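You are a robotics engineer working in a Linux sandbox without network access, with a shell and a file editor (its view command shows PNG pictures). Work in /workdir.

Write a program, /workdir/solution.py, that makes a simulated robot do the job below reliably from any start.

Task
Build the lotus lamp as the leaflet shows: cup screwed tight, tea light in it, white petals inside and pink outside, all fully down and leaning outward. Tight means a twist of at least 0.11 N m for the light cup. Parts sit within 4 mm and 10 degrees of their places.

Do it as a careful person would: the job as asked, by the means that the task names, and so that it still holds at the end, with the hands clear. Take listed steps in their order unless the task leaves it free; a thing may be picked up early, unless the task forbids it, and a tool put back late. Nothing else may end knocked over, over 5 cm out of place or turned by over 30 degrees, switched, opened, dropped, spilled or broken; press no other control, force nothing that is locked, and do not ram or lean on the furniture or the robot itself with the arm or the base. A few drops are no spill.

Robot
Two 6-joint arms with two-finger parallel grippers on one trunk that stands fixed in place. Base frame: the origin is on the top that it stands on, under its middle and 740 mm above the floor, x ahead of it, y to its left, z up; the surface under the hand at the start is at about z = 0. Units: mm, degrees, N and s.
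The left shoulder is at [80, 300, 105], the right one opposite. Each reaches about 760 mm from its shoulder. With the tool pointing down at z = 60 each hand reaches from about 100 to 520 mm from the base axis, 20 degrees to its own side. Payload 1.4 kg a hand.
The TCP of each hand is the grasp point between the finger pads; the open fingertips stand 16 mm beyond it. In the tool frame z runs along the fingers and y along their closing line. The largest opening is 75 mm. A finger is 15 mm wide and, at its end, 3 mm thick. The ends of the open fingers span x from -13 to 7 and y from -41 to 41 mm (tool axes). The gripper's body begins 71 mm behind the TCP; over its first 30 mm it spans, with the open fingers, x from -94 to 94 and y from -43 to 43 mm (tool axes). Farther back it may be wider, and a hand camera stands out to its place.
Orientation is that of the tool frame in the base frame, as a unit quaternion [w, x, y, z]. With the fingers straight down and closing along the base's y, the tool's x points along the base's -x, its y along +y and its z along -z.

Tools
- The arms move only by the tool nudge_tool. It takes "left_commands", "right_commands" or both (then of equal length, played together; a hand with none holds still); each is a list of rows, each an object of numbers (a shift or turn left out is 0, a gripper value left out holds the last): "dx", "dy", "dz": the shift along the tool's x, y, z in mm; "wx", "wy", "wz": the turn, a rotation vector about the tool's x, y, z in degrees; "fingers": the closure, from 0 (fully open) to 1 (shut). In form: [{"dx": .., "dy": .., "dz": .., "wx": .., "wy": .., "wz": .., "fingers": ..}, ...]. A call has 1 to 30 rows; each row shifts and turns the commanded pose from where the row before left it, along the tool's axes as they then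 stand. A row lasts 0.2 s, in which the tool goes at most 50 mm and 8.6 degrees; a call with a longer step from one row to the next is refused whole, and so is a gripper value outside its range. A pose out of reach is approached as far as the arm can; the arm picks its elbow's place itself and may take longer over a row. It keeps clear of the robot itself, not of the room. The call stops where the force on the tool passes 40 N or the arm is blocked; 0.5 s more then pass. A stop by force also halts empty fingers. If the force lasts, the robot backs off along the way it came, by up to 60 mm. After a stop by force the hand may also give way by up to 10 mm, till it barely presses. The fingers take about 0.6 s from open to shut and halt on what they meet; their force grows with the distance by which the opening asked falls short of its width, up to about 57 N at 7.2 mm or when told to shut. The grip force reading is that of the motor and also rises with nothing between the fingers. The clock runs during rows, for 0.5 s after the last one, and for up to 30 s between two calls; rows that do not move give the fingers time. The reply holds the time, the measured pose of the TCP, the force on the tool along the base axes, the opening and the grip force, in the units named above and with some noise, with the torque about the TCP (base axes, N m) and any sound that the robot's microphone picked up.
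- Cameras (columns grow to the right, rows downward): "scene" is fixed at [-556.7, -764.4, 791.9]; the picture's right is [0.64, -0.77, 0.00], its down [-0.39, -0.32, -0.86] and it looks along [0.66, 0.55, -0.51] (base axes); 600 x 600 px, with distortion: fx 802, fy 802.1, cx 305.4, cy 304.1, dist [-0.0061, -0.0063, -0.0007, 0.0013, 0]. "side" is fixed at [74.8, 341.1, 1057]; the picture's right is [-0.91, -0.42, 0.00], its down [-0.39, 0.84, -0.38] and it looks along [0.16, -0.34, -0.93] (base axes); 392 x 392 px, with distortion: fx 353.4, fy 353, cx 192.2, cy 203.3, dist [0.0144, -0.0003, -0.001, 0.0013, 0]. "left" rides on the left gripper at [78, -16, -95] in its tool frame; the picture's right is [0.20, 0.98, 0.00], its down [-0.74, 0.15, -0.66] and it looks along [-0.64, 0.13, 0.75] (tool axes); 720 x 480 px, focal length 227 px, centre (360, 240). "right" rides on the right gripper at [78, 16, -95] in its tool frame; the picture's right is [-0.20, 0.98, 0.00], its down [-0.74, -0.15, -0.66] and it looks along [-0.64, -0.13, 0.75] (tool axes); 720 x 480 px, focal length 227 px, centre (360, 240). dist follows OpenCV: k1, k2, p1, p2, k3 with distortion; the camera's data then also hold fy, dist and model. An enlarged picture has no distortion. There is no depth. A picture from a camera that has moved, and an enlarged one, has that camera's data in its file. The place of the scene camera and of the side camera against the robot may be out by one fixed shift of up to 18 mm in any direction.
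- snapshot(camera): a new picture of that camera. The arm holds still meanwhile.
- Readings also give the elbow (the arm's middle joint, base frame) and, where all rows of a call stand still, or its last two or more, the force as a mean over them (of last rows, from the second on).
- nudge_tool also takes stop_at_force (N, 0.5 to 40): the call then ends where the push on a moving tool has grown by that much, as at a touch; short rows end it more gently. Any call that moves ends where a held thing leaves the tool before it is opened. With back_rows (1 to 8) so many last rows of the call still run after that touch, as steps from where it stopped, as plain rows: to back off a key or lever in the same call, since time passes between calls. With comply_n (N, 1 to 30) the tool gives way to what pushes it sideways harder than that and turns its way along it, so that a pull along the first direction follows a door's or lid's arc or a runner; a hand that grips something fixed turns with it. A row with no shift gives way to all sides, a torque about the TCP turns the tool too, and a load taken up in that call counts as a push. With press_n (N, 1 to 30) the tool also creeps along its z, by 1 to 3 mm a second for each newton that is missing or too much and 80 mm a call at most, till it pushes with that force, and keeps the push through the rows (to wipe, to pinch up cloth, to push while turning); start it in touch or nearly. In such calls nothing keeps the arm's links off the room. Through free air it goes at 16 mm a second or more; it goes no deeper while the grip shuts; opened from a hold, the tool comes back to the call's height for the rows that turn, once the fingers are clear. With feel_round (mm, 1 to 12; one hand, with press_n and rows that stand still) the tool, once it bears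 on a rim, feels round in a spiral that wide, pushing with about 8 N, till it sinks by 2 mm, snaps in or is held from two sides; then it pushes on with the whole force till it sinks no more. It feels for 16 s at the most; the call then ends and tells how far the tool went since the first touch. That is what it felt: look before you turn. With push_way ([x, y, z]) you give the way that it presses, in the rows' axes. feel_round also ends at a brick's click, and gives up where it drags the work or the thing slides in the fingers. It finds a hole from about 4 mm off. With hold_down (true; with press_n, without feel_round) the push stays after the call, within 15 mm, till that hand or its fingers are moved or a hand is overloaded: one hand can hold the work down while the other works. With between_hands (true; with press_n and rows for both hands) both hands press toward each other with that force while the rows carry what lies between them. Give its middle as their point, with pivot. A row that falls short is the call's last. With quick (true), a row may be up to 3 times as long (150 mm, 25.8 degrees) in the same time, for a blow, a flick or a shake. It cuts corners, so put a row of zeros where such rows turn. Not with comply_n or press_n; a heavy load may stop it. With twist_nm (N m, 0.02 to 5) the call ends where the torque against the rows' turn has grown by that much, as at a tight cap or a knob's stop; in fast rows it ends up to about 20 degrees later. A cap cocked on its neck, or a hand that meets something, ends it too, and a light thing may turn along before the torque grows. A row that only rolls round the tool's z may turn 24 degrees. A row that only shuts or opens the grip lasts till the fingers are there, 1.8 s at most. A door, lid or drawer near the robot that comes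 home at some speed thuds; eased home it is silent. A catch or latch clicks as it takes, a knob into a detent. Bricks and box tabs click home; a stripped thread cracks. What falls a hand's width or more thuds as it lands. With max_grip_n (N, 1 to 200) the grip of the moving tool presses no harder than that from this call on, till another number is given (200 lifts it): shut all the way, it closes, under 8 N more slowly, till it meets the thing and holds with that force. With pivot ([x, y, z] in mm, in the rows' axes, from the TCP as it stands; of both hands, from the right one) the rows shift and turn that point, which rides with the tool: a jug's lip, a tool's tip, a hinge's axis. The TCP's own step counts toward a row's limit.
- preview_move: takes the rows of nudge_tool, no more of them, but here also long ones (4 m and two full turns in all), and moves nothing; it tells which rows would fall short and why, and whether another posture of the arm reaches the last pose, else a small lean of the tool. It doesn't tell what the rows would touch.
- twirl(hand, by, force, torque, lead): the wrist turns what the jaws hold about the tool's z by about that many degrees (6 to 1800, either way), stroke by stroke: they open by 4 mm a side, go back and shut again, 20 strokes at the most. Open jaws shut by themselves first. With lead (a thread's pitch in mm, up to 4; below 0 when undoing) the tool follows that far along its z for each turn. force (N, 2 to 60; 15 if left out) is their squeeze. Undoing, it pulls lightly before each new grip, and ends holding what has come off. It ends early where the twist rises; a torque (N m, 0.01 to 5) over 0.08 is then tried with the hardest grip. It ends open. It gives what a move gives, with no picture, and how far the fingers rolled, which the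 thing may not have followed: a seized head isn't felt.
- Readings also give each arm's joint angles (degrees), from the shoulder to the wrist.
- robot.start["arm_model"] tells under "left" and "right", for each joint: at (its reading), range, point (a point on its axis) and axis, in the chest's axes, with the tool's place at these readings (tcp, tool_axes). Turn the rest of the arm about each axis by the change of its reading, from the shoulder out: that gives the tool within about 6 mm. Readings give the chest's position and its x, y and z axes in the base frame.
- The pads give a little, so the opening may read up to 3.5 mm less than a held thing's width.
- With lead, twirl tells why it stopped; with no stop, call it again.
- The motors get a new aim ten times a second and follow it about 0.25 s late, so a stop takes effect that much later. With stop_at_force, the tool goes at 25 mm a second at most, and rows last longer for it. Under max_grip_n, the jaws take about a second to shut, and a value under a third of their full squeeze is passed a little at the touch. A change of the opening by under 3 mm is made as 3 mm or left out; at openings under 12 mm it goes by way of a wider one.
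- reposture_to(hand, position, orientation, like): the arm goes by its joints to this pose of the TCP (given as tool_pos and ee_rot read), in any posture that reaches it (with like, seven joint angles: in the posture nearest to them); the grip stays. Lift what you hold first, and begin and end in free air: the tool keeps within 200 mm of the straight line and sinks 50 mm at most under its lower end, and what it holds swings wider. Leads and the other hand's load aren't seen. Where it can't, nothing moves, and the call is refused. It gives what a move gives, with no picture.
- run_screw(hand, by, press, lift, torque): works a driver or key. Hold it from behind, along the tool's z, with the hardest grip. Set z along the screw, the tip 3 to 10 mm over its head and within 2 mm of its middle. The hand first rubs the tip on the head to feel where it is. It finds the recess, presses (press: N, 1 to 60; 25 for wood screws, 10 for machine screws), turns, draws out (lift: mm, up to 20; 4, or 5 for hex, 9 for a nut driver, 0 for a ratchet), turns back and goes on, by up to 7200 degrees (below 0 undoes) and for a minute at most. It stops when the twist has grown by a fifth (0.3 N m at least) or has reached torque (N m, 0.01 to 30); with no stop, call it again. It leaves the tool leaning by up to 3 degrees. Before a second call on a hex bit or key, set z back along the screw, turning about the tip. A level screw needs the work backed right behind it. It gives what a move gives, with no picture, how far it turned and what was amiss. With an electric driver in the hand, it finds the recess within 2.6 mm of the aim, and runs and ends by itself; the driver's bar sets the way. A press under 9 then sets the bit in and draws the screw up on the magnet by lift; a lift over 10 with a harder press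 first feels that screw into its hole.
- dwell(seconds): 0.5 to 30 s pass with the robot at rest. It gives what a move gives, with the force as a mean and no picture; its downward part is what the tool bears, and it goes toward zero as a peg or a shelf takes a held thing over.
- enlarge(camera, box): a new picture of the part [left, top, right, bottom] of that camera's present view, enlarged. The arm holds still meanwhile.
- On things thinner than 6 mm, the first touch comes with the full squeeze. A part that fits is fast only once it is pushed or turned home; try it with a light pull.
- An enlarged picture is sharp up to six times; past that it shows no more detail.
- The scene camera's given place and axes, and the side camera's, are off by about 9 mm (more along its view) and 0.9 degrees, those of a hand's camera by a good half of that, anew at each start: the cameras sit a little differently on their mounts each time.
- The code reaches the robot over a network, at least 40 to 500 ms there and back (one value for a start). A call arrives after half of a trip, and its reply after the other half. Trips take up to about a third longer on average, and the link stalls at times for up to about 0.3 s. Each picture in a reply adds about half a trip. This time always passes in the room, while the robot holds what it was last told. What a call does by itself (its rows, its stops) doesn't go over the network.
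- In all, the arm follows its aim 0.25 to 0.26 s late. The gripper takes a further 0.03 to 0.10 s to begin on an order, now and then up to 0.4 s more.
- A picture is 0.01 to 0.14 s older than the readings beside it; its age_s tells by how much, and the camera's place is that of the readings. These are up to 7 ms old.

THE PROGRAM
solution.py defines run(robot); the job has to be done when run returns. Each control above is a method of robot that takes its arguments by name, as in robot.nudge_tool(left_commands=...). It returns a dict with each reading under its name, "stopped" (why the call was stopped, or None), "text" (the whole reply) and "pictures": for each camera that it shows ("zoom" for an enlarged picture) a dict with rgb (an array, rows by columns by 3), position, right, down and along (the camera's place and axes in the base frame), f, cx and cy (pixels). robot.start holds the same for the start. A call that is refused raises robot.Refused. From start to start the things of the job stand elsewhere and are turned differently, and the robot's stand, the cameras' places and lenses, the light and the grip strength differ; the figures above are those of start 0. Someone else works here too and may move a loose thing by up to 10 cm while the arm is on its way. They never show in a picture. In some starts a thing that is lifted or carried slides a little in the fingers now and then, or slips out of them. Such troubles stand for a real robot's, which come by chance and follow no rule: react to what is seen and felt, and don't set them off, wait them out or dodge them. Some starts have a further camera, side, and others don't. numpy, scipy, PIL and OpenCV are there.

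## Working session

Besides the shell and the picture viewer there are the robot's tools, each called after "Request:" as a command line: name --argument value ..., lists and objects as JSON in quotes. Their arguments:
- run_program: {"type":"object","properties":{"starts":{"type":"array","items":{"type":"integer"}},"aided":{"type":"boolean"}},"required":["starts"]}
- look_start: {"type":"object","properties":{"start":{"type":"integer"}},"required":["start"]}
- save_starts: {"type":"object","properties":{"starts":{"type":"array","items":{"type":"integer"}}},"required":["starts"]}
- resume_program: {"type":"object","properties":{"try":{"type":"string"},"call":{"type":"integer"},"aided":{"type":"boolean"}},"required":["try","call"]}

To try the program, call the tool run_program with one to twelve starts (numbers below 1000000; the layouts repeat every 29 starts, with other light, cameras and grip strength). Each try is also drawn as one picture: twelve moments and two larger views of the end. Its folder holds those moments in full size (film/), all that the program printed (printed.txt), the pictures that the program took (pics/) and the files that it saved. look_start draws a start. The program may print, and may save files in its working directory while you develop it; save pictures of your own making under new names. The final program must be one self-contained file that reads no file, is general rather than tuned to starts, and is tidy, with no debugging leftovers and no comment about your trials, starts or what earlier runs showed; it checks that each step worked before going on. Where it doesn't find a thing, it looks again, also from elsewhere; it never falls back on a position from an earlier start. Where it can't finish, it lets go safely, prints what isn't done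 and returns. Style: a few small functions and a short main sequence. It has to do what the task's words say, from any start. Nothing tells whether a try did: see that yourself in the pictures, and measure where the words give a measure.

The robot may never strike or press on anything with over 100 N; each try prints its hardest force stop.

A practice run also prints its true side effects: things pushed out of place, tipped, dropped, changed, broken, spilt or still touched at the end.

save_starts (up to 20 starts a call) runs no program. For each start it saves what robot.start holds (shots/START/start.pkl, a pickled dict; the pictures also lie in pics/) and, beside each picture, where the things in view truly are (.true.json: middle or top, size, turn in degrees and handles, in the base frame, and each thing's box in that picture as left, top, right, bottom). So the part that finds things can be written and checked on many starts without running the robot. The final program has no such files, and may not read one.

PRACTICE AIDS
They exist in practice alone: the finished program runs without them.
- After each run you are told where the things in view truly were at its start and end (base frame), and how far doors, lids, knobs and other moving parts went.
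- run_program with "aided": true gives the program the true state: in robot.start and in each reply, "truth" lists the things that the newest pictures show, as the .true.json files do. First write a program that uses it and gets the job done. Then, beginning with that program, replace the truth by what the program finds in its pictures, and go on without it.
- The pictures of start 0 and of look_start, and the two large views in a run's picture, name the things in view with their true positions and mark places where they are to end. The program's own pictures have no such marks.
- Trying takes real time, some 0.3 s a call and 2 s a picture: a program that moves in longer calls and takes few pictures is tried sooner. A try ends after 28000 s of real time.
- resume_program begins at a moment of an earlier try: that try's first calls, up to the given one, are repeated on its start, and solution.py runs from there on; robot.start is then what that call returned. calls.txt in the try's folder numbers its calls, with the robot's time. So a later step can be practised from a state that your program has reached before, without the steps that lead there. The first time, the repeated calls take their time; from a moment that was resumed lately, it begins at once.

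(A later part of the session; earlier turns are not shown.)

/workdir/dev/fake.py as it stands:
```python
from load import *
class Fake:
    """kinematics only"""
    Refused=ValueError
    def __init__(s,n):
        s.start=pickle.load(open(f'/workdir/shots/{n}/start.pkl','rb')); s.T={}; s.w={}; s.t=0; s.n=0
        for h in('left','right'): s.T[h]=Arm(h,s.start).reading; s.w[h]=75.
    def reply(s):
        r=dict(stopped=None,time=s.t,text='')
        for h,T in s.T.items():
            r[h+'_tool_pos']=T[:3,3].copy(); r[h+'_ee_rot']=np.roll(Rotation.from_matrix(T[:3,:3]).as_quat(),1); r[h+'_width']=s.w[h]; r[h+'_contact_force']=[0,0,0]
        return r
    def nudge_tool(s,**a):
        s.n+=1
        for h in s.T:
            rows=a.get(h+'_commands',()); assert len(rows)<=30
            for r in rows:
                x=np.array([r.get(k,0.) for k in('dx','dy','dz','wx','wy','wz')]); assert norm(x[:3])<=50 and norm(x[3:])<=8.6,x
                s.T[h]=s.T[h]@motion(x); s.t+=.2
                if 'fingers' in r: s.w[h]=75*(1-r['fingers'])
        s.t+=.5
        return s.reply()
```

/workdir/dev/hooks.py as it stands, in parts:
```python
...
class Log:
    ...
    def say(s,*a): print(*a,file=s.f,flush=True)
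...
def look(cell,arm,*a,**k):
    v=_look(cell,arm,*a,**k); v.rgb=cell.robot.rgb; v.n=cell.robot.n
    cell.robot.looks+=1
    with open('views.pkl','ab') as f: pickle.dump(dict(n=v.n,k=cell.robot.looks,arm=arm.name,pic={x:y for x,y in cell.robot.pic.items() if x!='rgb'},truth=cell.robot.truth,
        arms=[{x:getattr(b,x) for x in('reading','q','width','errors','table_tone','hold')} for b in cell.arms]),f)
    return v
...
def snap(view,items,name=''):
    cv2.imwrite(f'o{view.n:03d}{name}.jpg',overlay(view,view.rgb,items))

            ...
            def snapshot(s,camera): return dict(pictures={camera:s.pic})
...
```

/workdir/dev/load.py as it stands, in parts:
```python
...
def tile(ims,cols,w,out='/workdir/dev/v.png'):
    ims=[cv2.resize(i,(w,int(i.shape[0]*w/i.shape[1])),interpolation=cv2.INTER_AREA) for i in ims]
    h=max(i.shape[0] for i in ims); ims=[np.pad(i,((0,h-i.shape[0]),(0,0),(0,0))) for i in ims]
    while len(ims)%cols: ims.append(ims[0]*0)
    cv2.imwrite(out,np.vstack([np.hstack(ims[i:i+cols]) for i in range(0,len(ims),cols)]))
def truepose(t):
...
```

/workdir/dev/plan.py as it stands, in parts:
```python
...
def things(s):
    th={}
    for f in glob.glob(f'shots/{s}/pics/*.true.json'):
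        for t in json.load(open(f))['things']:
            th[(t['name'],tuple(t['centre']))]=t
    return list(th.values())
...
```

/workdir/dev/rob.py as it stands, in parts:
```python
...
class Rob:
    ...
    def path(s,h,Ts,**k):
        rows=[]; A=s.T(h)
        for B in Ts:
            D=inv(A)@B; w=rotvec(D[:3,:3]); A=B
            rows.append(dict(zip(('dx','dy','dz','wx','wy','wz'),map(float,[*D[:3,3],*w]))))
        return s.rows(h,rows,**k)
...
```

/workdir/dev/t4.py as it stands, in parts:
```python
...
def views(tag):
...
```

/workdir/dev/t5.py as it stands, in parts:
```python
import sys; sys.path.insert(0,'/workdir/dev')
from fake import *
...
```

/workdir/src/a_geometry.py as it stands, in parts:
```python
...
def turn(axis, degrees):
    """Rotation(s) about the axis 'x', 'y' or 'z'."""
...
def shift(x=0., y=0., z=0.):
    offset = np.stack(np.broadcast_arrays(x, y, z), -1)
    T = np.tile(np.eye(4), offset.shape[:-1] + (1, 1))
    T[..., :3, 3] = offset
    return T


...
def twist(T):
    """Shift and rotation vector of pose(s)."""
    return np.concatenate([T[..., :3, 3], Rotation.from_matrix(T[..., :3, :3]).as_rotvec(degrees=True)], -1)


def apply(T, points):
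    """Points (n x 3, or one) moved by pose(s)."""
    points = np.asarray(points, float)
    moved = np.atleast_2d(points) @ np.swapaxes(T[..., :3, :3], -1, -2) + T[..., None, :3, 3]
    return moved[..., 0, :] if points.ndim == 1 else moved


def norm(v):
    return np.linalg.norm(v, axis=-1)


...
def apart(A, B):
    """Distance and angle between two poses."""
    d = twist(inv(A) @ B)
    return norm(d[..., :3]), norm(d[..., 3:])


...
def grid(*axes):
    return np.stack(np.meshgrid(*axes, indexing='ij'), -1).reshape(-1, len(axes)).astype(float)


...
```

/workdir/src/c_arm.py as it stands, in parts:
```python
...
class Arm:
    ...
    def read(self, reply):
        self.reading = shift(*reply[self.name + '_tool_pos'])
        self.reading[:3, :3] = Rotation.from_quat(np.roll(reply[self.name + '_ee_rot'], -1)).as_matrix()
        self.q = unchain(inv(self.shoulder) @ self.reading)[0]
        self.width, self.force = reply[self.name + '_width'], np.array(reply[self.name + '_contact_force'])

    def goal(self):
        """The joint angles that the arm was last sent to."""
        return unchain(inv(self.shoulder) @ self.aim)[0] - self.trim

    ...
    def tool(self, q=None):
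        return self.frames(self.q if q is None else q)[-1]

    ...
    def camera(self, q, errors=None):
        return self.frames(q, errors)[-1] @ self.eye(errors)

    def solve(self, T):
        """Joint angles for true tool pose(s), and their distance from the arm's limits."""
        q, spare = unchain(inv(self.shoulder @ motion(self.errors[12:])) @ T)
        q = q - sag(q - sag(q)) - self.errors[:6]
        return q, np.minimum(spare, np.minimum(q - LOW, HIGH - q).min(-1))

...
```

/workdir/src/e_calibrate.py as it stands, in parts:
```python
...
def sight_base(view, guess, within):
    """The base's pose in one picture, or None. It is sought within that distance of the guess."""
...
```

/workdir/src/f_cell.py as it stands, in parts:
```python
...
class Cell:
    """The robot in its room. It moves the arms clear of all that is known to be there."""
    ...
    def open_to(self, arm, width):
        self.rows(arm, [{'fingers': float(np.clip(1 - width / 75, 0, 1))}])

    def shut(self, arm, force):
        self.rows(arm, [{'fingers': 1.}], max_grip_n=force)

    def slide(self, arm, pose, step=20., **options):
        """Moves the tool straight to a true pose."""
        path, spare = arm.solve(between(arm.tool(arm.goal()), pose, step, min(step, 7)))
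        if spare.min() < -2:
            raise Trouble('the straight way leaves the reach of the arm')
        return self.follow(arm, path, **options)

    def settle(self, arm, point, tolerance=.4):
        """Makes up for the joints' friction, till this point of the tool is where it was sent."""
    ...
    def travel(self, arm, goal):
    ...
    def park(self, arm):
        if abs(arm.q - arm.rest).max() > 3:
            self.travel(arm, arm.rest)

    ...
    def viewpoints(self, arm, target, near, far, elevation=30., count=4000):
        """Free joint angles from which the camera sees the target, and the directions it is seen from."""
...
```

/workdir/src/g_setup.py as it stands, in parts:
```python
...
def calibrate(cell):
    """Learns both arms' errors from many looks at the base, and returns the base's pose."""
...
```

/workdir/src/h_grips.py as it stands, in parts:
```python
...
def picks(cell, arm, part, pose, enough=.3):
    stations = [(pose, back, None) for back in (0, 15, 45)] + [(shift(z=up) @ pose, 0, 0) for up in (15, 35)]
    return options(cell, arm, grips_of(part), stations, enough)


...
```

View /workdir/start0/pics/000_scene.png

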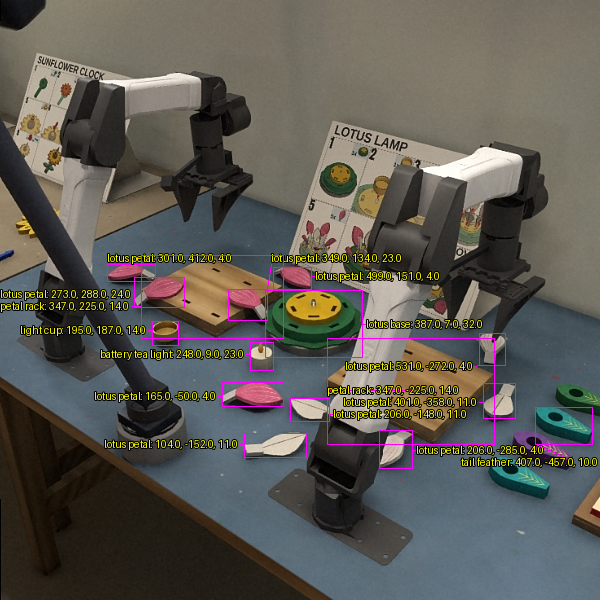

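View /workdir/start0/pics/000_side.png

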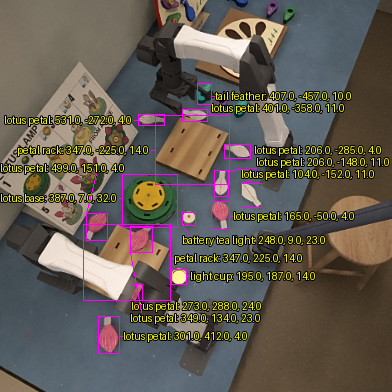

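```bash
cd /workdir; cat dev/plan.py; head -c 5000 dev/survey.txt; ls runs; cat shots/0/pics/*scene.true.json | head -c 3000
```

```text
import json,pickle,glob,numpy as np,cv2
def things(s):
    th={}
    for f in glob.glob(f'shots/{s}/pics/*.true.json'):
        for t in json.load(open(f))['things']:
            th[(t['name'],tuple(t['centre']))]=t
    return list(th.values())
if __name__=='__main__':
  ims=[]
  for s in range(30):
    im=np.full((220,380,3),255,np.uint8)
    P=lambda x,y:(int(200-y/4),int(190-x/4))
    if s<29:
      for t in things(s):
        x,y,z=t['centre']; a=np.radians(t['yaw']); R=np.array([[np.cos(a),-np.sin(a)],[np.sin(a),np.cos(a)]])
        if t['name']=='lotus petal':
            col=(255,0,128) if t['size'][0]>50 else (100,100,100)
            d=R@[0,45]
            cv2.line(im,P(x-d[0],y-d[1]),P(x+d[0],y+d[1]),col,3 if z<15 else 6)
        elif t['name'] in('lotus base','light cup','battery tea light'):
            cv2.circle(im,P(x,y),int(t['size'][0]/8),{'lotus base':(0,150,0),'light cup':(200,150,0),'battery tea light':(0,0,255)}[t['name']],2)
        else:
            w,h=t['size'][:2]
            pts=[P(*(np.array([x,y])+R@[i*w/2,j*h/2])) for i,j in((1,1),(1,-1),(-1,-1),(-1,1))]
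            cv2.polylines(im,[np.array(pts)],True,(150,100,50) if 'rack' in t['name'] else (0,200,200),1)
      for sy in(300,-300): cv2.circle(im,P(60,sy),10,(0,0,0),-1)
      cv2.putText(im,str(s),(5,20),0,.7,(0,0,0),2)
    cv2.rectangle(im,(0,0),(379,219),(0,0,0))
    ims.append(im)
  cv2.imwrite('dev/plan.png',np.vstack([np.hstack(ims[i*5:i*5+5]) for i in range(6)])[...,::-1])
== start 0 ['scene', 'right', 'left', 'side'] [-556.7 -764.4  791.9] 802.0 (600, 600, 3) L [398.1, 297.3, 131.9] R [399.4, -297.5, 131.0] [0.0, 0.1, 105.0]
    battery tea light [248.0, 9.0, 23.0] [38.0, 38.0, 45.0] -107.0 0 
    light cup [195.0, 187.0, 14.0] [46.0, 44.0, 28.0] -120.0 0 
    lotus base [387.0, 7.0, 32.0] [172.0, 172.0, 64.0] 94.0 0 
    lotus petal [531.0, -272.0, 4.0] [46.0, 29.0, 91.0] -66.0 76 
    lotus petal [104.0, -152.0, 11.0] [46.0, 29.0, 91.0] 57.0 101 
    lotus petal [401.0, -358.0, 11.0] [46.0, 29.0, 91.0] -80.0 101 
    lotus petal [206.0, -285.0, 4.0] [46.0, 29.0, 91.0] 92.0 76 
    lotus petal [206.0, -148.0, 11.0] [46.0, 29.0, 91.0] -162.0 101 
    lotus petal [273.0, 288.0, 24.0] [55.0, 57.0, 82.0] -112.0 50 
    lotus petal [301.0, 412.0, 4.0] [55.0, 57.0, 82.0] 36.0 57 
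    lotus petal [165.0, -50.0, 4.0] [55.0, 57.0, 82.0] -142.0 57 
    lotus petal [499.0, 151.0, 4.0] [55.0, 57.0, 82.0] 177.0 57 
    lotus petal [349.0, 134.0, 23.0] [55.0, 57.0, 82.0] -2.0 48 
    petal rack [347.0, 225.0, 14.0] [200.0, 180.0, 27.0] -90.0 0 
    petal rack [347.0, -225.0, 14.0] [200.0, 180.0, 27.0] -90.0 0 
    tail feather [407.0, -457.0, 10.0] [41.0, 87.0, 20.0] -2.0 0 
== start 1 ['scene', 'right', 'left', 'side'] [ 555.4 -407.9  837. ] 542.2 (600, 600, 3) L [397.8, 297.2, 131.8] R [397.9, -297.4, 131.0] [0.1, -0.0, 105.0]
    battery tea light [249.0, 147.0, 23.0] [38.0, 38.0, 45.0] -146.0 0 
    light cup [252.0, 250.0, 14.0] [46.0, 44.0, 28.0] -90.0 0 
    lotus base [408.0, 181.0, 32.0] [172.0, 172.0, 64.0] -87.0 0 
    lotus petal [485.0, -154.0, 4.0] [46.0, 29.0, 91.0] 169.0 76 
    lotus petal [150.0, 37.0, 11.0] [46.0, 29.0, 91.0] 71.0 101 
    lotus petal [195.0, -51.0, 11.0] [46.0, 29.0, 91.0] -92.0 101 
    lotus petal [497.0, -25.0, 11.0] [46.0, 29.0, 91.0] 157.0 101 
    lotus petal [156.0, -134.0, 11.0] [46.0, 29.0, 91.0] -94.0 101 
    lotus petal [149.0, 207.0, 4.0] [55.0, 57.0, 82.0] 42.0 57 
    lotus petal [332.0, 644.0, 4.0] [55.0, 57.0, 82.0] -17.0 57 
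    lotus petal [139.0, 443.0, 4.0] [55.0, 57.0, 82.0] 124.0 57 
    lotus petal [502.0, 342.0, 4.0] [55.0, 57.0, 82.0] -128.0 57 
    lotus petal [164.0, 323.0, 4.0] [55.0, 57.0, 82.0] -31.0 57 
    tail feather [407.0, -257.0, 10.0] [41.0, 87.0, 20.0] -2.0 0 
    tail feather [335.0, -257.0, 10.0] [41.0, 87.0, 20.0] 1.0 0 
    tail feather [482.0, -257.0, 10.0] [41.0, 87.0, 20.0] 2.0 0 
== start 2 ['scene', 'right', 'left', 'side'] [ -57.1 -338.2  882.9] 659.8 (600, 600, 3) L [399.0, 297.4, 129.6] R [398.3, -297.8, 131.1] [-0.1, 0.0, 105.1]
    battery tea light [276.0, 52.0, 23.0] [38.0, 38.0, 45.0] -148.0 0 
    light cup [280.0, 183.0, 14.0] [46.0, 44.0, 28.0] -96.0 0 
    lotus base [429.0, 104.0, 32.0] [172.0, 172.0, 64.0] -88.0 0 
    lotus petal [183.0, 92.0, 11.0] [46.0, 29.0, 91.0] -84.0 101 
    lotus petal [495.0, -92.0, 4.0] [46.0, 29.0, 91.0] -90.0 76 
    lotus petal [229.0, -107.0, 20.0] [46.0, 29.0, 91.0] -93.0 56 
    lotus petal [223.0, -213.0, 11.0] [46.0, 29.0, 91.0] 31.0 101 
    lotus petal [181.0, -52.0, 11.0] [46.0, 29.0, 91.0] 24.0 101 
    lotus petal [303.0, 463.0, 17.0] [55.0, 57.0, 82.0] -170.0 40 
    lotus petal [161.0, 311.0, 4.0] [55.0, 57.0, 82.0] 38.0 57 
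    lotus petal [441.0, 268.0, 22.0] [55.0, 57.0, 82.0] 108.0 34 
    lotus petal [561.0, 413.0, 4.0] [55.0, 57.0, 82.0] -175.0 57 
    lotus petal [164.0, 179.0, 4.0] [55.0, 57.0, 82.0] 128.0 57 
    petal rack [347.0, 325.0, 14.0] [200.0, 180.0, 27.0] -90.0 0 
    tail feather [407.0, -357.0, 10.0] [41.0, 87.0, 20.0] -2.0 0 
    tail feather [335.0, -357.0, 10.0] [41.0, 87.0, 20.0] 1.0 0 
== start 3 ['scene', 'right', 'left', 'side'] [-430.8  651.2 1539.5] 802.0 (600, 600, 3) L [398.6, 297.6, 131.8] R [399.0, -297.6, 131.0] [0.1, 0.0, 105.0]
    battery tea light [243.0, -35.0, 23.0] [38.0, 38.0, 45.0] 162.0 0 
    light cup [185.0, 49.0, 14.0] [46.0, 44.0, 28.0] -24.0 0 
    lotus base [394.0, -111.0, 32.0] [172.0, 172.0, 64.0] -86.0 0 
    lotus petal [155.0, -426.0, 11.0] [46.0, 29.0, 91.0] -2.0 101 
    lotus petal [157.0, -199.0, 11.0] [46.0, 29.0, 91.0] -97.0 101 
    lotus petal [370.0, -448.0, 18.0] [46.0, 29.0, 91.0] -51.0 58 
    lotus petal [212.0, -344.0, 4.0] [46.0, 29.0, 91.0] 154.0 76 
    lotus petal [520.0, -409.0, 11.0] [46.0, 29.0, 91.0] 86.0 101 
    lotus petal [559.0, 189.0, 4.0] [55.0, 57.0, 82.0] -11.0 57 
    lotus petal [397.0, 286.0, 4.0] [55.0, 57.0, 82.0] -70.0 57 
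    lotus petal [135.0, 116.0, 4.0] [55.0, 57.0, 82.0] -163.0 57 
    lotus petal [428.0, 167.0, 48.0] [55.0, 57.0, 82.0] -90.0 3 
    lotus petal [497.0, 61.0, 4.0] [55.0, 57.0, 82.0] -158.0 57 
    petal rack [347.0, -325.0, 14.0] [200.0, 180.0, 27.0] -90.0 0 
    petal rack [347.0, 125.0, 14.0] [200.0, 180.0, 27.0] -90.0 0 
    tail feather [407.0, -557.0, 10.0] [41.0, 87.0, 20.0] -2.0 0 
== start 4 ['scene', 'right', 'left', 'side'] [-575.   957.2 1123.1] 802.0 (600, 600, 3) L [398.4, 297.3, 133.0] R [399.1, -297.7, 130.9] [-0.0, 002_start1
004_start2
005_start1
006_start20
006_start27
007_start10
007_start19
007_start4
008_start0
008_start12
008_start5
009_start0
009_start5
010_start13
010_start3
{"time_s": 0.0, "things": [{"name": "lotus base", "centre": [387.0, 7.0, 32.0], "size": [172.0, 172.0, 64.0], "yaw": 94.0, "tilt": 0, "foot_top_z": [0.0, 64.0], "box": [265, 290, 362, 357]}, {"name": "lotus petal", "centre": [273.0, 288.0, 24.0], "size": [55.0, 57.0, 82.0], "yaw": -112.0, "tilt": 50, "foot_top_z": [-31.0, 78.0], "box": [134, 277, 184, 307]}, {"name": "lotus petal", "centre": [301.0, 412.0, 4.0], "size": [55.0, 57.0, 82.0], "yaw": 36.0, "tilt": 57, "foot_top_z": [-43.0, 50.0], "box": [107, 264, 155, 281]}, {"name": "lotus petal", "centre": [165.0, -50.0, 4.0], "size": [55.0, 57.0, 82.0], "yaw": -142.0, "tilt": 57, "foot_top_z": [-43.0, 50.0], "box": [222, 382, 283, 406]}, {"name": "lotus petal", "centre": [499.0, 151.0, 4.0], "size": [55.0, 57.0, 82.0], "yaw": 177.0, "tilt": 57, "foot_top_z": [-43.0, 50.0], "box": [273, 267, 311, 289]}, {"name": "lotus petal", "centre": [349.0, 134.0, 23.0], "size": [55.0, 57.0, 82.0], "yaw": -2.0, "tilt": 48, "foot_top_z": [-26.0, 72.0], "box": [228, 289, 267, 320]}, {"name": "lotus petal", "centre": [531.0, -272.0, 4.0], "size":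 [46.0, 29.0, 91.0], "yaw": -66.0, "tilt": 76, "foot_top_z": [-21.0, 29.0], "box": [479, 333, 505, 365]}, {"name": "lotus petal", "centre": [104.0, -152.0, 11.0], "size": [46.0, 29.0, 91.0], "yaw": 57.0, "tilt": 101, "foot_top_z": [-12.0, 34.0], "box": [244, 433, 306, 457]}, {"name": "lotus petal", "centre": [401.0, -358.0, 11.0], "size": [46.0, 29.0, 91.0], "yaw": -80.0, "tilt": 101, "foot_top_z": [-12.0, 34.0], "box": [483, 383, 515, 418]}, {"name": "lotus petal", "centre": [206.0, -285.0, 4.0], "size": [46.0, 29.0, 91.0], "yaw": 92.0, "tilt": 76, "foot_top_z": [-21.0, 29.0], "box": [379, 430, 412, 468]}, {"name": "lotus petal", "centre": [206.0, -148.0, 11.0], "size": [46.0, 29.0, 91.0], "yaw": -162.0, "tilt": 101, "foot_top_z": [-12.0, 34.0], "box": [290, 398, 329, 421]}, {"name": "battery tea light", "centre": [248.0, 9.0, 23.0], "size": [38.0, 38.0, 45.0], "yaw": -107.0, "tilt": 0, "foot_top_z": [0.0, 45.0], "box": [250, 342, 273, 370]}, {"name": "light cup", "centre": [195.0, 187.0, 14.0], "size": [46.0, 44.0, 28.0], "yaw": -120.0, "tilt": 0, "foot_top_z": [0.0, 28.0], "box": [152, 321, 178, 345]}, {"name": "petal rack", "centre": [347.0, 225.0, 14.0], "size": [200.0, 180.0, 27.0], "yaw": -90.0, "tilt": 0, "foot_top_z": [0.0, 27.0], "box": [141, 255, 283, 338]}, {"name": "petal rack", "centre": [347.0, -225.0, 14.0], "size": [200.0, 180.0, 27.0], "yaw": -90.0, "tilt": 0, "foot_top_z": [0.0, 27.0], "box": [327, 338, 494, 444]}, {"name": "tail feather", "centre": [407.0, -457.0, 10.0], "size": [41.0, 87.0, 20.0], "yaw": -2.0, "tilt": 0, "foot_top_z": [0.0, 20.0], "box": [535, 407, 592, 444]}]}
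```

```bash
cd /workdir; cat > dev/t6.py <<'E'
import sys; sys.path.insert(0,'dev')
from load import *
from fake import Fake
from plan import things
cell=Cell(Fake(0))
A=np.arange(-180,180,3.)
def run(ok):
    best=0;c=0
    for o in np.r_[ok,ok]:
        c=c+1 if o else 0; best=max(best,c)
    return min(best,len(ok))*3
for s in range(29):
    b=[t for t in things(s) if t['name']=='lotus base'][0]['centre']
    out=[]
    for arm in cell.arms:
        for lx,ly in ((0,0),(12,0),(-12,0),(24,0),(-24,0),(45,0),(-45,0)):
            T=shift(b[0],b[1],64+22)@turn('z',A)@turn('y',180+lx)@shift(z=-10)
            q,sp=arm.solve(T)
            out.append(run(sp>1.5))
    print(s,b[:2],out[:7],out[7:])
E
python dev/t6.py
```

```text
0 [387.0, 7.0] [51, 39, 201, 39, 183, 36, 171] [39, 36, 186, 36, 174, 33, 168]
1 [408.0, 181.0] [246, 75, 234, 57, 219, 48, 183] [0, 0, 0, 0, 0, 3, 90]
2 [429.0, 104.0] [90, 51, 234, 45, 195, 39, 174] [0, 0, 0, 6, 0, 15, 126]
3 [394.0, -111.0] [0, 0, 0, 12, 69, 18, 135] [243, 66, 234, 54, 213, 45, 180]
4 [424.0, -90.0] [0, 0, 0, 12, 57, 21, 135] [84, 48, 231, 42, 195, 39, 171]
5 [438.0, 223.0] [243, 66, 234, 54, 213, 45, 180] [0, 0, 0, 0, 0, 0, 0]
6 [377.0, -5.0] [51, 42, 201, 39, 180, 36, 168] [60, 45, 213, 42, 186, 36, 171]
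7 [410.0, 35.0] [51, 42, 204, 39, 180, 36, 168] [0, 21, 54, 27, 147, 27, 156]
8 [378.0, 285.0] [249, 117, 234, 72, 219, 54, 186] [0, 0, 0, 0, 0, 0, 0]
9 [402.0, 88.0] [246, 57, 234, 48, 204, 42, 177] [0, 6, 0, 18, 99, 24, 144]
10 [340.0, 26.0] [243, 63, 234, 51, 207, 45, 180] [66, 45, 219, 42, 186, 36, 174]
11 [398.0, 67.0] [246, 54, 234, 45, 198, 39, 174] [0, 15, 0, 24, 132, 24, 153]
12 [403.0, 43.0] [69, 45, 222, 42, 189, 36, 171] [0, 21, 39, 27, 147, 27, 159]
13 [432.0, 93.0] [75, 48, 225, 42, 189, 36, 174] [0, 0, 0, 9, 18, 18, 132]
14 [396.0, 13.0] [48, 39, 198, 39, 180, 33, 168] [24, 33, 162, 36, 168, 33, 165]
15 [355.0, 180.0] [246, 117, 234, 72, 219, 54, 186] [0, 0, 0, 0, 0, 12, 114]
16 [365.0, -23.0] [45, 39, 192, 39, 180, 33, 168] [120, 54, 234, 48, 198, 39, 177]
17 [421.0, 110.0] [243, 54, 234, 48, 201, 39, 177] [0, 0, 0, 6, 0, 15, 126]
18 [397.0, -1.0] [33, 33, 177, 36, 174, 33, 165] [36, 36, 183, 36, 174, 33, 165]
19 [381.0, -1.0] [51, 42, 201, 39, 180, 36, 168] [54, 42, 204, 39, 183, 36, 168]
20 [411.0, 10.0] [30, 33, 171, 36, 171, 33, 165] [12, 27, 138, 33, 162, 30, 162]
21 [392.0, 200.0] [246, 87, 234, 63, 219, 51, 186] [0, 0, 0, 0, 0, 3, 84]
22 [403.0, -9.0] [21, 30, 159, 33, 165, 30, 165] [39, 36, 183, 36, 174, 33, 168]
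23 [395.0, 210.0] [246, 87, 231, 63, 219, 48, 183] [0, 0, 0, 0, 0, 0, 75]
24 [384.0, -96.0] [0, 9, 0, 21, 111, 24, 147] [246, 66, 234, 54, 213, 45, 180]
25 [380.0, 107.0] [246, 69, 234, 57, 216, 45, 180] [0, 6, 0, 18, 99, 21, 144]
26 [404.0, -82.0] [0, 6, 0, 18, 105, 24, 147] [243, 54, 234, 48, 201, 39, 177]
27 [392.0, 0.0] [39, 36, 189, 36, 177, 33, 165] [39, 36, 189, 36, 177, 33, 165]
28 [391.0, 19.0] [60, 42, 210, 42, 186, 36, 168] [24, 33, 162, 36, 168, 33, 165]
```

```bash
cd /workdir; head -12 runs/010_start3/calls.txt | cut -c1-200; head -12 runs/010_start3/log.txt | cut -c1-250; python - <<'E'
import pickle
f=open('runs/010_start3/views.pkl','rb'); d=pickle.load(f); print(d['truth'][:3])
E
```

```text
1 2.3 s nudge_tool
2 5.1 s nudge_tool
3 5.4 s snapshot
4 6.8 s nudge_tool
5 7.0 s snapshot
6 9.0 s nudge_tool
7 9.3 s enlarge
8 15.3 s nudge_tool
9 15.5 s enlarge
10 20.7 s nudge_tool
11 23.3 s nudge_tool
12 23.6 s enlarge
#1 t=2.3 nudge_tool right n=8  [242.0, -485.6, 232.3] F [0.9, -0.4, 1.0] M [-0.02, 0.07, -0.05] w 75.0 0.0 
    lag [-2.04 -1.56 -1.43] [ 0.55  0.27 -0.16] q [-46. -25. 105.  60.  -1.  -0.]
#2 t=5.1 nudge_tool left n=10  [434.6, 143.9, 239.7] F [4.1, 0.3, 2.6] M [0.09, 0.03, 0.03] w 75.0 0.0 
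    lag [-0.62  0.39 -1.2 ] [0.21 0.2  0.05] q [ -8.   9.  79.  65.  22. -77.]
#4 t=6.8 nudge_tool left n=2  [392.8, 107.0, 265.8] F [-0.6, -0.4, -2.2] M [-0.06, -0.06, -0.07] w 75.0 0.1 
    lag [ 1.04 -2.09 -3.34] [-0.05 -0.18 -0.26] q [-17.   4.  78.  71.  16. -91.]
#6 t=9.0 nudge_tool left n=5  [377.7, -53.7, 142.0] F [-3.3, 2.4, -0.1] M [0.02, 0.07, 0.0] w 75.0 0.1 
    lag [ 1.97  0.28 -0.2 ] [0.03 0.11 0.14] q [-43.  30.  66.  67.   1. -90.]
#8 t=15.3 nudge_tool left n=25  [364.8, -92.6, 163.8] F [1.3, -2.3, 1.0] M [0.06, 0.01, 0.01] w 75.0 0.1 
    lag [ 0.06  0.85 -2.19] [0.06 0.24 0.37] q [-62.  14.  98.  22. -15.  76.]
#10 t=20.7 nudge_tool left n=21  [243.5, 484.9, 234.3] F [2.3, 0.8, 1.5] M [0.08, 0.02, 0.03] w 75.0 0.0 
    lag [-0.54  0.86  0.57] [ 0.65  0.07 -0.37] q [ 45. -25. 105.  60.  -0.   1.]
[{'name': 'lotus base', 'centre': [394.0, -111.0, 32.0], 'size': [172.0, 172.0, 64.0], 'yaw': -86.0, 'tilt': 0, 'foot_top_z': [0.0, 64.0]}, {'name': 'lotus petal', 'centre': [559.0, 189.0, 4.0], 'size': [55.0, 57.0, 82.0], 'yaw': -11.0, 'tilt': 57, 'foot_top_z': [-43.0, 50.0]}, {'name': 'lotus petal', 'centre': [397.0, 286.0, 4.0], 'size': [55.0, 57.0, 82.0], 'yaw': -70.0, 'tilt': 57, 'foot_top_z': [-43.0, 50.0]}]
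```

```bash
cd /workdir; mkdir -p dev/ck; cat > dev/aid.py <<'E'
# development: checkpoints and a world made from the truth
from hooks import *
import copyreg,os,json
def _part(n): return {p.name:p for p in (WHITE,PINK,CUP,LIGHT,DRUM)}[n]
for _c in (Part,Petal): copyreg.pickle(_c,lambda p:(_part,(p.name,)))
def _obj(cls,d):
    o=getattr(load,cls).__new__(getattr(load,cls)); o.__dict__.update(d); return o
for _n in ('Arm','Grip','Thing','Fit'):
    if hasattr(load,_n): copyreg.pickle(getattr(load,_n),lambda o:(_obj,(type(o).__name__,o.__dict__)))
START=int(os.getcwd().split('start')[-1]) if 'start' in os.getcwd() else 0
def save(cell,name,**extra):
    d={k:v for k,v in cell.__dict__.items() if k not in('robot','tree')}
    pickle.dump((d,cell.robot.n,cell.robot.known,extra),open(f'/workdir/dev/ck/{START}_{name}.pkl','wb'))
    print('checkpoint',name,'call',cell.robot.n); cell.robot.say('CHECKPOINT',name,cell.robot.n)
def restore(robot,name):
    d,n,known,extra=pickle.load(open(f'/workdir/dev/ck/{START}_{name}.pkl','rb'))
    cell=Cell.__new__(Cell); cell.__dict__.update(d); cell.robot=Log(robot); cell.robot.n=n; cell.robot.known=known; cell.put('mast',Cell.MAST)
    for a in cell.arms: a.read(robot.start)
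    return cell,extra
def layout(s):
    th={}
    for f in _g.glob(f'/workdir/shots/{s%29}/pics/*.true.json'):
        for t in json.load(open(f))['things']: th[(t['name'],tuple(t['centre']))]=t
    return list(th.values())
import glob as _g
def frame_map(base,truth):
    B=truepose([t for t in truth if t['name']=='lotus base'][0])[1]
    return min((base@turn('z',72*k)@inv(B) for k in range(5)),key=lambda G:abs(twist(G)[5]))
def boxpts(t,G):
    w,h,z=t['size']; n=lambda v:int(v/5)+2
    P=np.vstack([grid(np.linspace(-w/2,w/2,n(w)),np.linspace(-h/2,h/2,n(h)),[z/2]),grid(np.linspace(-w/2,w/2,n(w)),[-h/2,h/2],np.linspace(-z/2,z/2,n(z))),grid([-w/2,w/2],np.linspace(-h/2,h/2,n(h)),np.linspace(-z/2,z/2,n(z)))])
    return apply(G@shift(*t['centre'])@turn('z',t['yaw']),P)
def brief(R,*names):
    return [(t['name'][-5:],t['centre'],t['yaw'],t['tilt']) for t in R.truth if any(n in t['name'] for n in names)]
E
cat > src/i_hands.py <<'E'


# ---------------------------------------------------------------- measuring, taking and passing parts

FINGERTIPS = np.array([0, 0, TIP])


def close_views(cell, arm, target, radius, count=2):
    """Enlarged pictures of the target, from directions well apart."""
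    views, used = [], np.zeros((0, 3))
    for far in (240, 330, 450):
        q, ways = cell.viewpoints(arm, target, 130, far, 38)
        if len(q) > 25:
            break
    for _ in range(min(count, len(q))):
        alike = np.maximum(ways @ used.T - .7, 0).sum(1)
        distance = norm(arm.camera(q)[:, :3, 3] - target)
        best = (norm((q - arm.q) * LEVERS) + 2 * distance + 3000 * alike - 200 * ways[:, 2]).argmin()
        cell.travel(arm, q[best])
        views.append(cell.look(arm, target, radius))
        used = np.vstack([used, ways[best]])
    return views
E
cat > solution.py <<'E'
import sys
sys.path.insert(0,'/workdir/dev')
from aid import *
def run(robot):
    R=Log(robot); cell=Cell(R); T0=robot.start['truth']
    base=calibrate(cell)
    R.snapshot(camera='scene')
    G=frame_map(base,R.truth); print(twist(G))
    cell.floor=0.; cell.wall[:]=560
    things=[]
    for k,t in enumerate(layout(START)):
        part,pose=truepose(t)
        if part is None: cell.put(k,boxpts(t,G))
        elif part is BASE: cell.put('base',apply(base,BASE.skin))
        else: things.append([k,part,G@pose]); cell.put(k,apply(G@pose,part.skin))
    save(cell,'cal',base=base,G=G,things=things)
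E
```

```text
(no output)
```

Request:
run_program --starts '[0]' --aided true

```text
start 0: the program ran to its end; ended at 73 s after 39 calls; force stops 0; side effects: none; picture: runs/011_start0/film.png
truly, at the start (base frame, mm): lotus base middle [387.0, 7.0, 32.0], turned 94.0 degrees; lotus petal middle [273.0, 288.0, 24.0], turned -112.0 degrees; lotus petal middle [301.0, 412.0, 4.0], turned 36.0 degrees; lotus petal middle [165.0, -50.0, 4.0], turned -142.0 degrees; lotus petal middle [499.0, 151.0, 4.0], turned 177.0 degrees; lotus petal middle [349.0, 134.0, 23.0], turned -2.0 degrees; lotus petal middle [531.0, -272.0, 4.0], turned -66.0 degrees; lotus petal middle [104.0, -152.0, 11.0], turned 57.0 degrees; lotus petal middle [401.0, -358.0, 11.0], turned -80.0 degrees; lotus petal middle [206.0, -285.0, 4.0], turned 92.0 degrees; lotus petal middle [206.0, -148.0, 11.0], turned -162.0 degrees; battery tea light middle [248.0, 9.0, 23.0], turned -107.0 degrees; light cup middle [195.0, 187.0, 14.0], turned -120.0 degrees; petal rack middle [347.0, 225.0, 14.0], turned -90.0 degrees; petal rack middle [347.0, -225.0, 14.0], turned -90.0 degrees; tail feather middle [407.0, -457.0, 10.0], turned -2.0 degrees
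truly, at the end (base frame, mm): lotus base middle [387.0, 7.0, 32.0], turned 94.0 degrees; lotus petal middle [273.0, 288.0, 24.0], turned -112.0 degrees; lotus petal middle [301.0, 412.0, 4.0], turned 36.0 degrees; lotus petal middle [165.0, -50.0, 4.0], turned -142.0 degrees; lotus petal middle [499.0, 151.0, 4.0], turned 177.0 degrees; lotus petal middle [349.0, 134.0, 23.0], turned -2.0 degrees; lotus petal middle [531.0, -272.0, 4.0], turned -66.0 degrees; lotus petal middle [104.0, -152.0, 11.0], turned 57.0 degrees; lotus petal middle [401.0, -358.0, 11.0], turned -80.0 degrees; lotus petal middle [206.0, -285.0, 4.0], turned 92.0 degrees; lotus petal middle [206.0, -148.0, 11.0], turned -162.0 degrees; battery tea light middle [248.0, 9.0, 23.0], turned -107.0 degrees; light cup middle [195.0, 187.0, 14.0], turned -120.0 degrees; leaflet middle [646.0, 0.0, 133.0], turned -90.0 degrees; petal rack middle [347.0, 225.0, 14.0], turned -90.0 degrees; petal rack middle [347.0, -225.0, 14.0], turned -90.0 degrees
[-1.48  1.1   0.    0.    0.   -0.62]
checkpoint cal call 39
```

```bash
cd /workdir; cat > solution.py <<'E'
import sys
sys.path.insert(0,'/workdir/dev')
from aid import *
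def run(robot):
    cell,X=restore(robot,'cal'); R=cell.robot; base=X['base']; G=X['G']
    arm=cell.arms[0]; cell.park(cell.other(arm))
    key,part,pose=[t for t in X['things'] if t[1] is CUP][0]
    views=close_views(cell,arm,apply(pose,part.centre),50)
    f=fit(part,pose,views,(6,6,1.5,1,1,1)); print('cup',twist(f.pose),twist(pose),f.share,f.count)
    for v in views: snap(v,[(part,f.pose)])
    pose=shift(*f.pose[:3,3]); cell.put(key,None)
    opts=picks(cell,arm,part,pose)
    lean=lambda g:(g.pose[2,0])
    print(len(opts),sorted({round(lean(g),2) for g in opts}))
    A=np.arange(0,360,5.)
    def span(g): return (arm.solve(base@shift(z=58)@turn('z',A)@g.pose)[1]>2).sum()
    grip=min(opts,key=lambda g:opts[g]-span(g)/2); print(lean(grip),span(grip)*5,opts[grip])
    cell.put(key,apply(pose,part.skin))
    cell.open_to(arm,grip.opening)
    cell.travel(arm,arm.solve(pose@grip.pose@shift(z=-45))[0]); cell.put(key,None)
    v=cell.look(arm,apply(pose,part.centre),50); f=fit(part,pose,views+[v],(2,2,1,1,1,1)); snap(v,[(part,f.pose)]); print(twist(f.pose),f.share)
    pose=shift(*f.pose[:3,3])
    cell.slide(arm,pose@grip.pose,10); cell.settle(arm,FINGERTIPS)
    cell.shut(arm,20); print('w',arm.width)
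    arm.load,arm.hold=part,inv(arm.tool())@pose
    cell.slide(arm,shift(z=40)@arm.tool(arm.goal()))
    v=cell.look(arm,apply(arm.tool()@arm.hold,part.centre),50); f=fit(part,arm.tool()@arm.hold,[v],(2,2,2,2,2,2)); snap(v,[(part,f.pose)]); print('inhand',twist(inv(arm.tool()@arm.hold)@f.pose),f.share)
    # over the stud
    ok=arm.solve(base@shift(z=58)@turn('z',A)@inv(arm.hold))[1]>2
    first=A[np.argmax(ok&~np.roll(ok,-1))]; print('first',first,ok.sum()*5)
    over=base@shift(z=72)@turn('z',first-5)
    cell.travel(arm,arm.solve(shift(z=20)@over@inv(arm.hold))[0])
    cell.slide(arm,over@inv(arm.hold)); cell.settle(arm,arm.hold[:3,3])
    v=cell.look(arm,apply(base,BASE.centre),90); fb=sight_base(v,base,15); print('base',twist(inv(base)@fb.pose),fb.share)
    f=fit(part,arm.tool()@arm.hold,[v],(2,2,2,2,2,2)); snap(v,[(part,f.pose),(BASE,fb.pose)]); print('cup rel base',twist(inv(fb.pose)@f.pose))
    other=cell.other(arm)
    for v in close_views(cell,other,apply(base,BASE.centre),90):
        fb2=sight_base(v,base,15); f2=fit(part,arm.tool()@arm.hold,[v],(2,2,2,2,2,2))
        if fb2: snap(v,[(part,f2.pose),(BASE,fb2.pose)]); print('other: base',twist(inv(base)@fb2.pose),'cup',twist(inv(fb2.pose)@f2.pose),f2.share)
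    print(brief(R,'cup','base'))
    save(cell,'over',**X,first=first,over=over)
E
```

```text
(no output)
```

Request:
resume_program --try "011_start0" --call 39 --aided true

```text
start 0: the program crashed; ended at 99 s after 17 calls; force stops 0; side effects: lo cup is still touched; picture: runs/012_start0/film.png
truly, at the start (base frame, mm): lotus base middle [387.0, 7.0, 32.0], turned 94.0 degrees; lotus petal middle [273.0, 288.0, 24.0], turned -112.0 degrees; lotus petal middle [301.0, 412.0, 4.0], turned 36.0 degrees; lotus petal middle [165.0, -50.0, 4.0], turned -142.0 degrees; lotus petal middle [499.0, 151.0, 4.0], turned 177.0 degrees; lotus petal middle [349.0, 134.0, 23.0], turned -2.0 degrees; lotus petal middle [531.0, -272.0, 4.0], turned -66.0 degrees; lotus petal middle [104.0, -152.0, 11.0], turned 57.0 degrees; lotus petal middle [401.0, -358.0, 11.0], turned -80.0 degrees; lotus petal middle [206.0, -285.0, 4.0], turned 92.0 degrees; lotus petal middle [206.0, -148.0, 11.0], turned -162.0 degrees; battery tea light middle [248.0, 9.0, 23.0], turned -107.0 degrees; light cup middle [195.0, 187.0, 14.0], turned -120.0 degrees; petal rack middle [347.0, 225.0, 14.0], turned -90.0 degrees; petal rack middle [347.0, -225.0, 14.0], turned -90.0 degrees; tail feather middle [407.0, -457.0, 10.0], turned -2.0 degrees
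truly, at the end (base frame, mm): lotus base middle [387.0, 7.0, 32.0], turned 94.0 degrees; lotus petal middle [273.0, 288.0, 24.0], turned -112.0 degrees; lotus petal middle [301.0, 412.0, 4.0], turned 36.0 degrees; lotus petal middle [165.0, -50.0, 4.0], turned -142.0 degrees; lotus petal middle [499.0, 151.0, 4.0], turned 177.0 degrees; lotus petal middle [349.0, 134.0, 23.0], turned -2.0 degrees; lotus petal middle [531.0, -272.0, 4.0], turned -66.0 degrees; lotus petal middle [104.0, -152.0, 11.0], turned 57.0 degrees; lotus petal middle [401.0, -358.0, 11.0], turned -80.0 degrees; lotus petal middle [206.0, -285.0, 4.0], turned 92.0 degrees; lotus petal middle [206.0, -148.0, 11.0], turned -162.0 degrees; battery tea light middle [248.0, 9.0, 23.0], turned -107.0 degrees; light cup middle [363.0, 22.0, 127.0], turned -86.0 degrees; tail feather middle [262.0, -458.0, 10.0], turned 0.0 degrees; tail feather middle [335.0, -457.0, 10.0], turned 1.0 degrees; petal rack middle [347.0, 225.0, 14.0], turned -90.0 degrees
cup [194.49 183.44  -2.02  -0.3   -1.02  -1.09] [195.54 185.98   0.     0.     0.    -0.62] 0.8953488372093024 154
73 [np.float64(-0.41), np.float64(-0.21), np.float64(-0.0), np.float64(0.21), np.float64(0.41)]
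-0.2079116908177595 185 2.9881040173833564
[195.12 183.53  -2.39  -0.24  -1.4   -0.43] 0.8604651162790697
w 15.8
inhand [ 0.34 -3.59  1.48  0.12  1.38 -0.11] 0.08955223880597014
first 60.0 180
Traceback (most recent call last):
  File "solution.py", line 32, in run
    cell.travel(arm,arm.solve(shift(z=20)@over@inv(arm.hold))[0])
    ~~~~~~~~~~~^^^^^^^^^^^^^^^^^^^^^^^^^^^^^^^^^^^^^^^^^^^^^^^^^^
  File "/workdir/src/f_cell.py", line 148, in travel
    raise Trouble('the %s arm was held up: %s' % (arm.name, stopped))
load.Trouble: the left arm was held up: None
```

```bash
cd /workdir; cut -c1-330 runs/012_start0/log.txt; python - <<'E'
import sys; sys.path.insert(0,'dev')
from load import *
import glob
tile([cv2.imread(f) for f in sorted(glob.glob('runs/012_start0/o*.jpg'))],2,700)
E
```

```text
#40 t=77.4 nudge_tool right n=18  [245.2, -483.7, 232.7] F [0.2, -0.8, 3.6] M [0.0, 0.06, 0.02] w 74.9 0.1 
    lag [ 1.16  0.34 -1.03] [0.09 0.16 0.59] q [-45. -25. 105.  60.  -0.  -0.]
#41 t=80.0 nudge_tool left n=10  [191.6, 258.3, 62.9] F [1.2, 1.9, 1.1] M [0.01, 0.03, -0.07] w 74.9 0.0 
    lag [ 8.4  11.01  5.99] [ 1.93 -3.52 -2.73] q [ 20. -28. 144.  68.  16. -68.]
#43 t=83.2 nudge_tool left n=12  [229.0, 222.4, 78.3] F [-0.5, 1.5, 0.1] M [0.0, 0.07, -0.03] w 74.9 0.0 
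    lag [5.69 8.75 7.28] [ 1.64 -2.62 -1.63] q [ -2. -47. 150.  42.  21. -18.]
#45 t=84.3 nudge_tool left n=1  [228.5, 221.6, 77.9] F [0.0, 0.8, -1.7] M [-0.01, 0.02, 0.02] w 60.1 0.1 
#46 t=86.1 nudge_tool left n=6  [195.2, 201.5, 78.9] F [0.8, 0.3, 0.1] M [-0.07, -0.03, -0.05] w 60.1 0.0 
    lag [5.34 9.55 4.23] [ 1.43 -3.23 -2.98] q [-39. -24. 133.  60.  -8. -17.]
#48 t=88.0 nudge_tool left n=5  [205.6, 198.3, 35.8] F [-0.6, -0.6, 1.2] M [-0.05, 0.04, 0.05] w 60.1 0.1 
    lag [6.53 9.11 5.85] [ 0.97 -2.83 -2.19] q [-38. -20. 140.  48.  -7. -16.]
#49 t=88.8 nudge_tool left n=1  [202.3, 194.3, 32.4] F [-1.6, 1.9, -0.3] M [0.04, 0.04, 0.0] w 60.1 0.1 
    lag [3.23 5.11 2.45] [ 1.54 -1.76 -2.61] q [-39. -18. 140.  48.  -7. -17.]
#50 t=89.6 nudge_tool left n=1  [203.8, 194.2, 33.1] F [-1.0, 0.5, 0.0] M [0.05, 0.04, -0.03] w 60.1 0.0 
    lag [4.73 5.01 3.15] [ 1.37 -1.85 -2.29] q [-39. -18. 140.  48.  -7. -17.]
#51 t=90.4 nudge_tool left n=1  [204.1, 193.9, 33.1] F [-0.2, 0.3, 0.7] M [0.0, 0.04, -0.01] w 60.1 0.1 
    lag [5.03 4.71 3.15] [ 1.34 -1.95 -2.15] q [-39. -18. 140.  48.  -7. -17.]
#52 t=91.2 nudge_tool left n=1  [204.4, 194.7, 32.3] F [1.1, -3.3, 0.2] M [-0.01, -0.03, 0.06] w 60.1 0.0 
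    lag [5.33 5.51 2.35] [ 1.18 -2.05 -1.83] q [-38. -18. 140.  48.  -7. -17.]
#53 t=95.3 nudge_tool left n=1 {'max_grip_n': 20} [210.1, 188.1, 34.0] F [1.5, -3.3, 7.0] M [-0.1, 0.03, 0.02] w 15.8 16.4 
#54 t=97.0 nudge_tool left n=3  [202.4, 192.9, 71.3] F [0.7, 0.7, -1.8] M [0.01, 0.02, -0.03] w 15.8 16.2 
    lag [2.99 3.42 1.18] [ 0.5  -1.93 -1.78] q [-39. -21. 133.  58.  -6. -17.]
#56 t=99.4 nudge_tool left n=8  [367.2, 35.1, 143.5] F [2.5, -2.2, -0.5] M [0.0, 0.02, -0.03] w 15.8 16.7 
    lag [-26.21  16.42  15.7 ] [ 1.09 -1.39 -9.37] q [-42.  33.  56.  88. -17. -70.]
```

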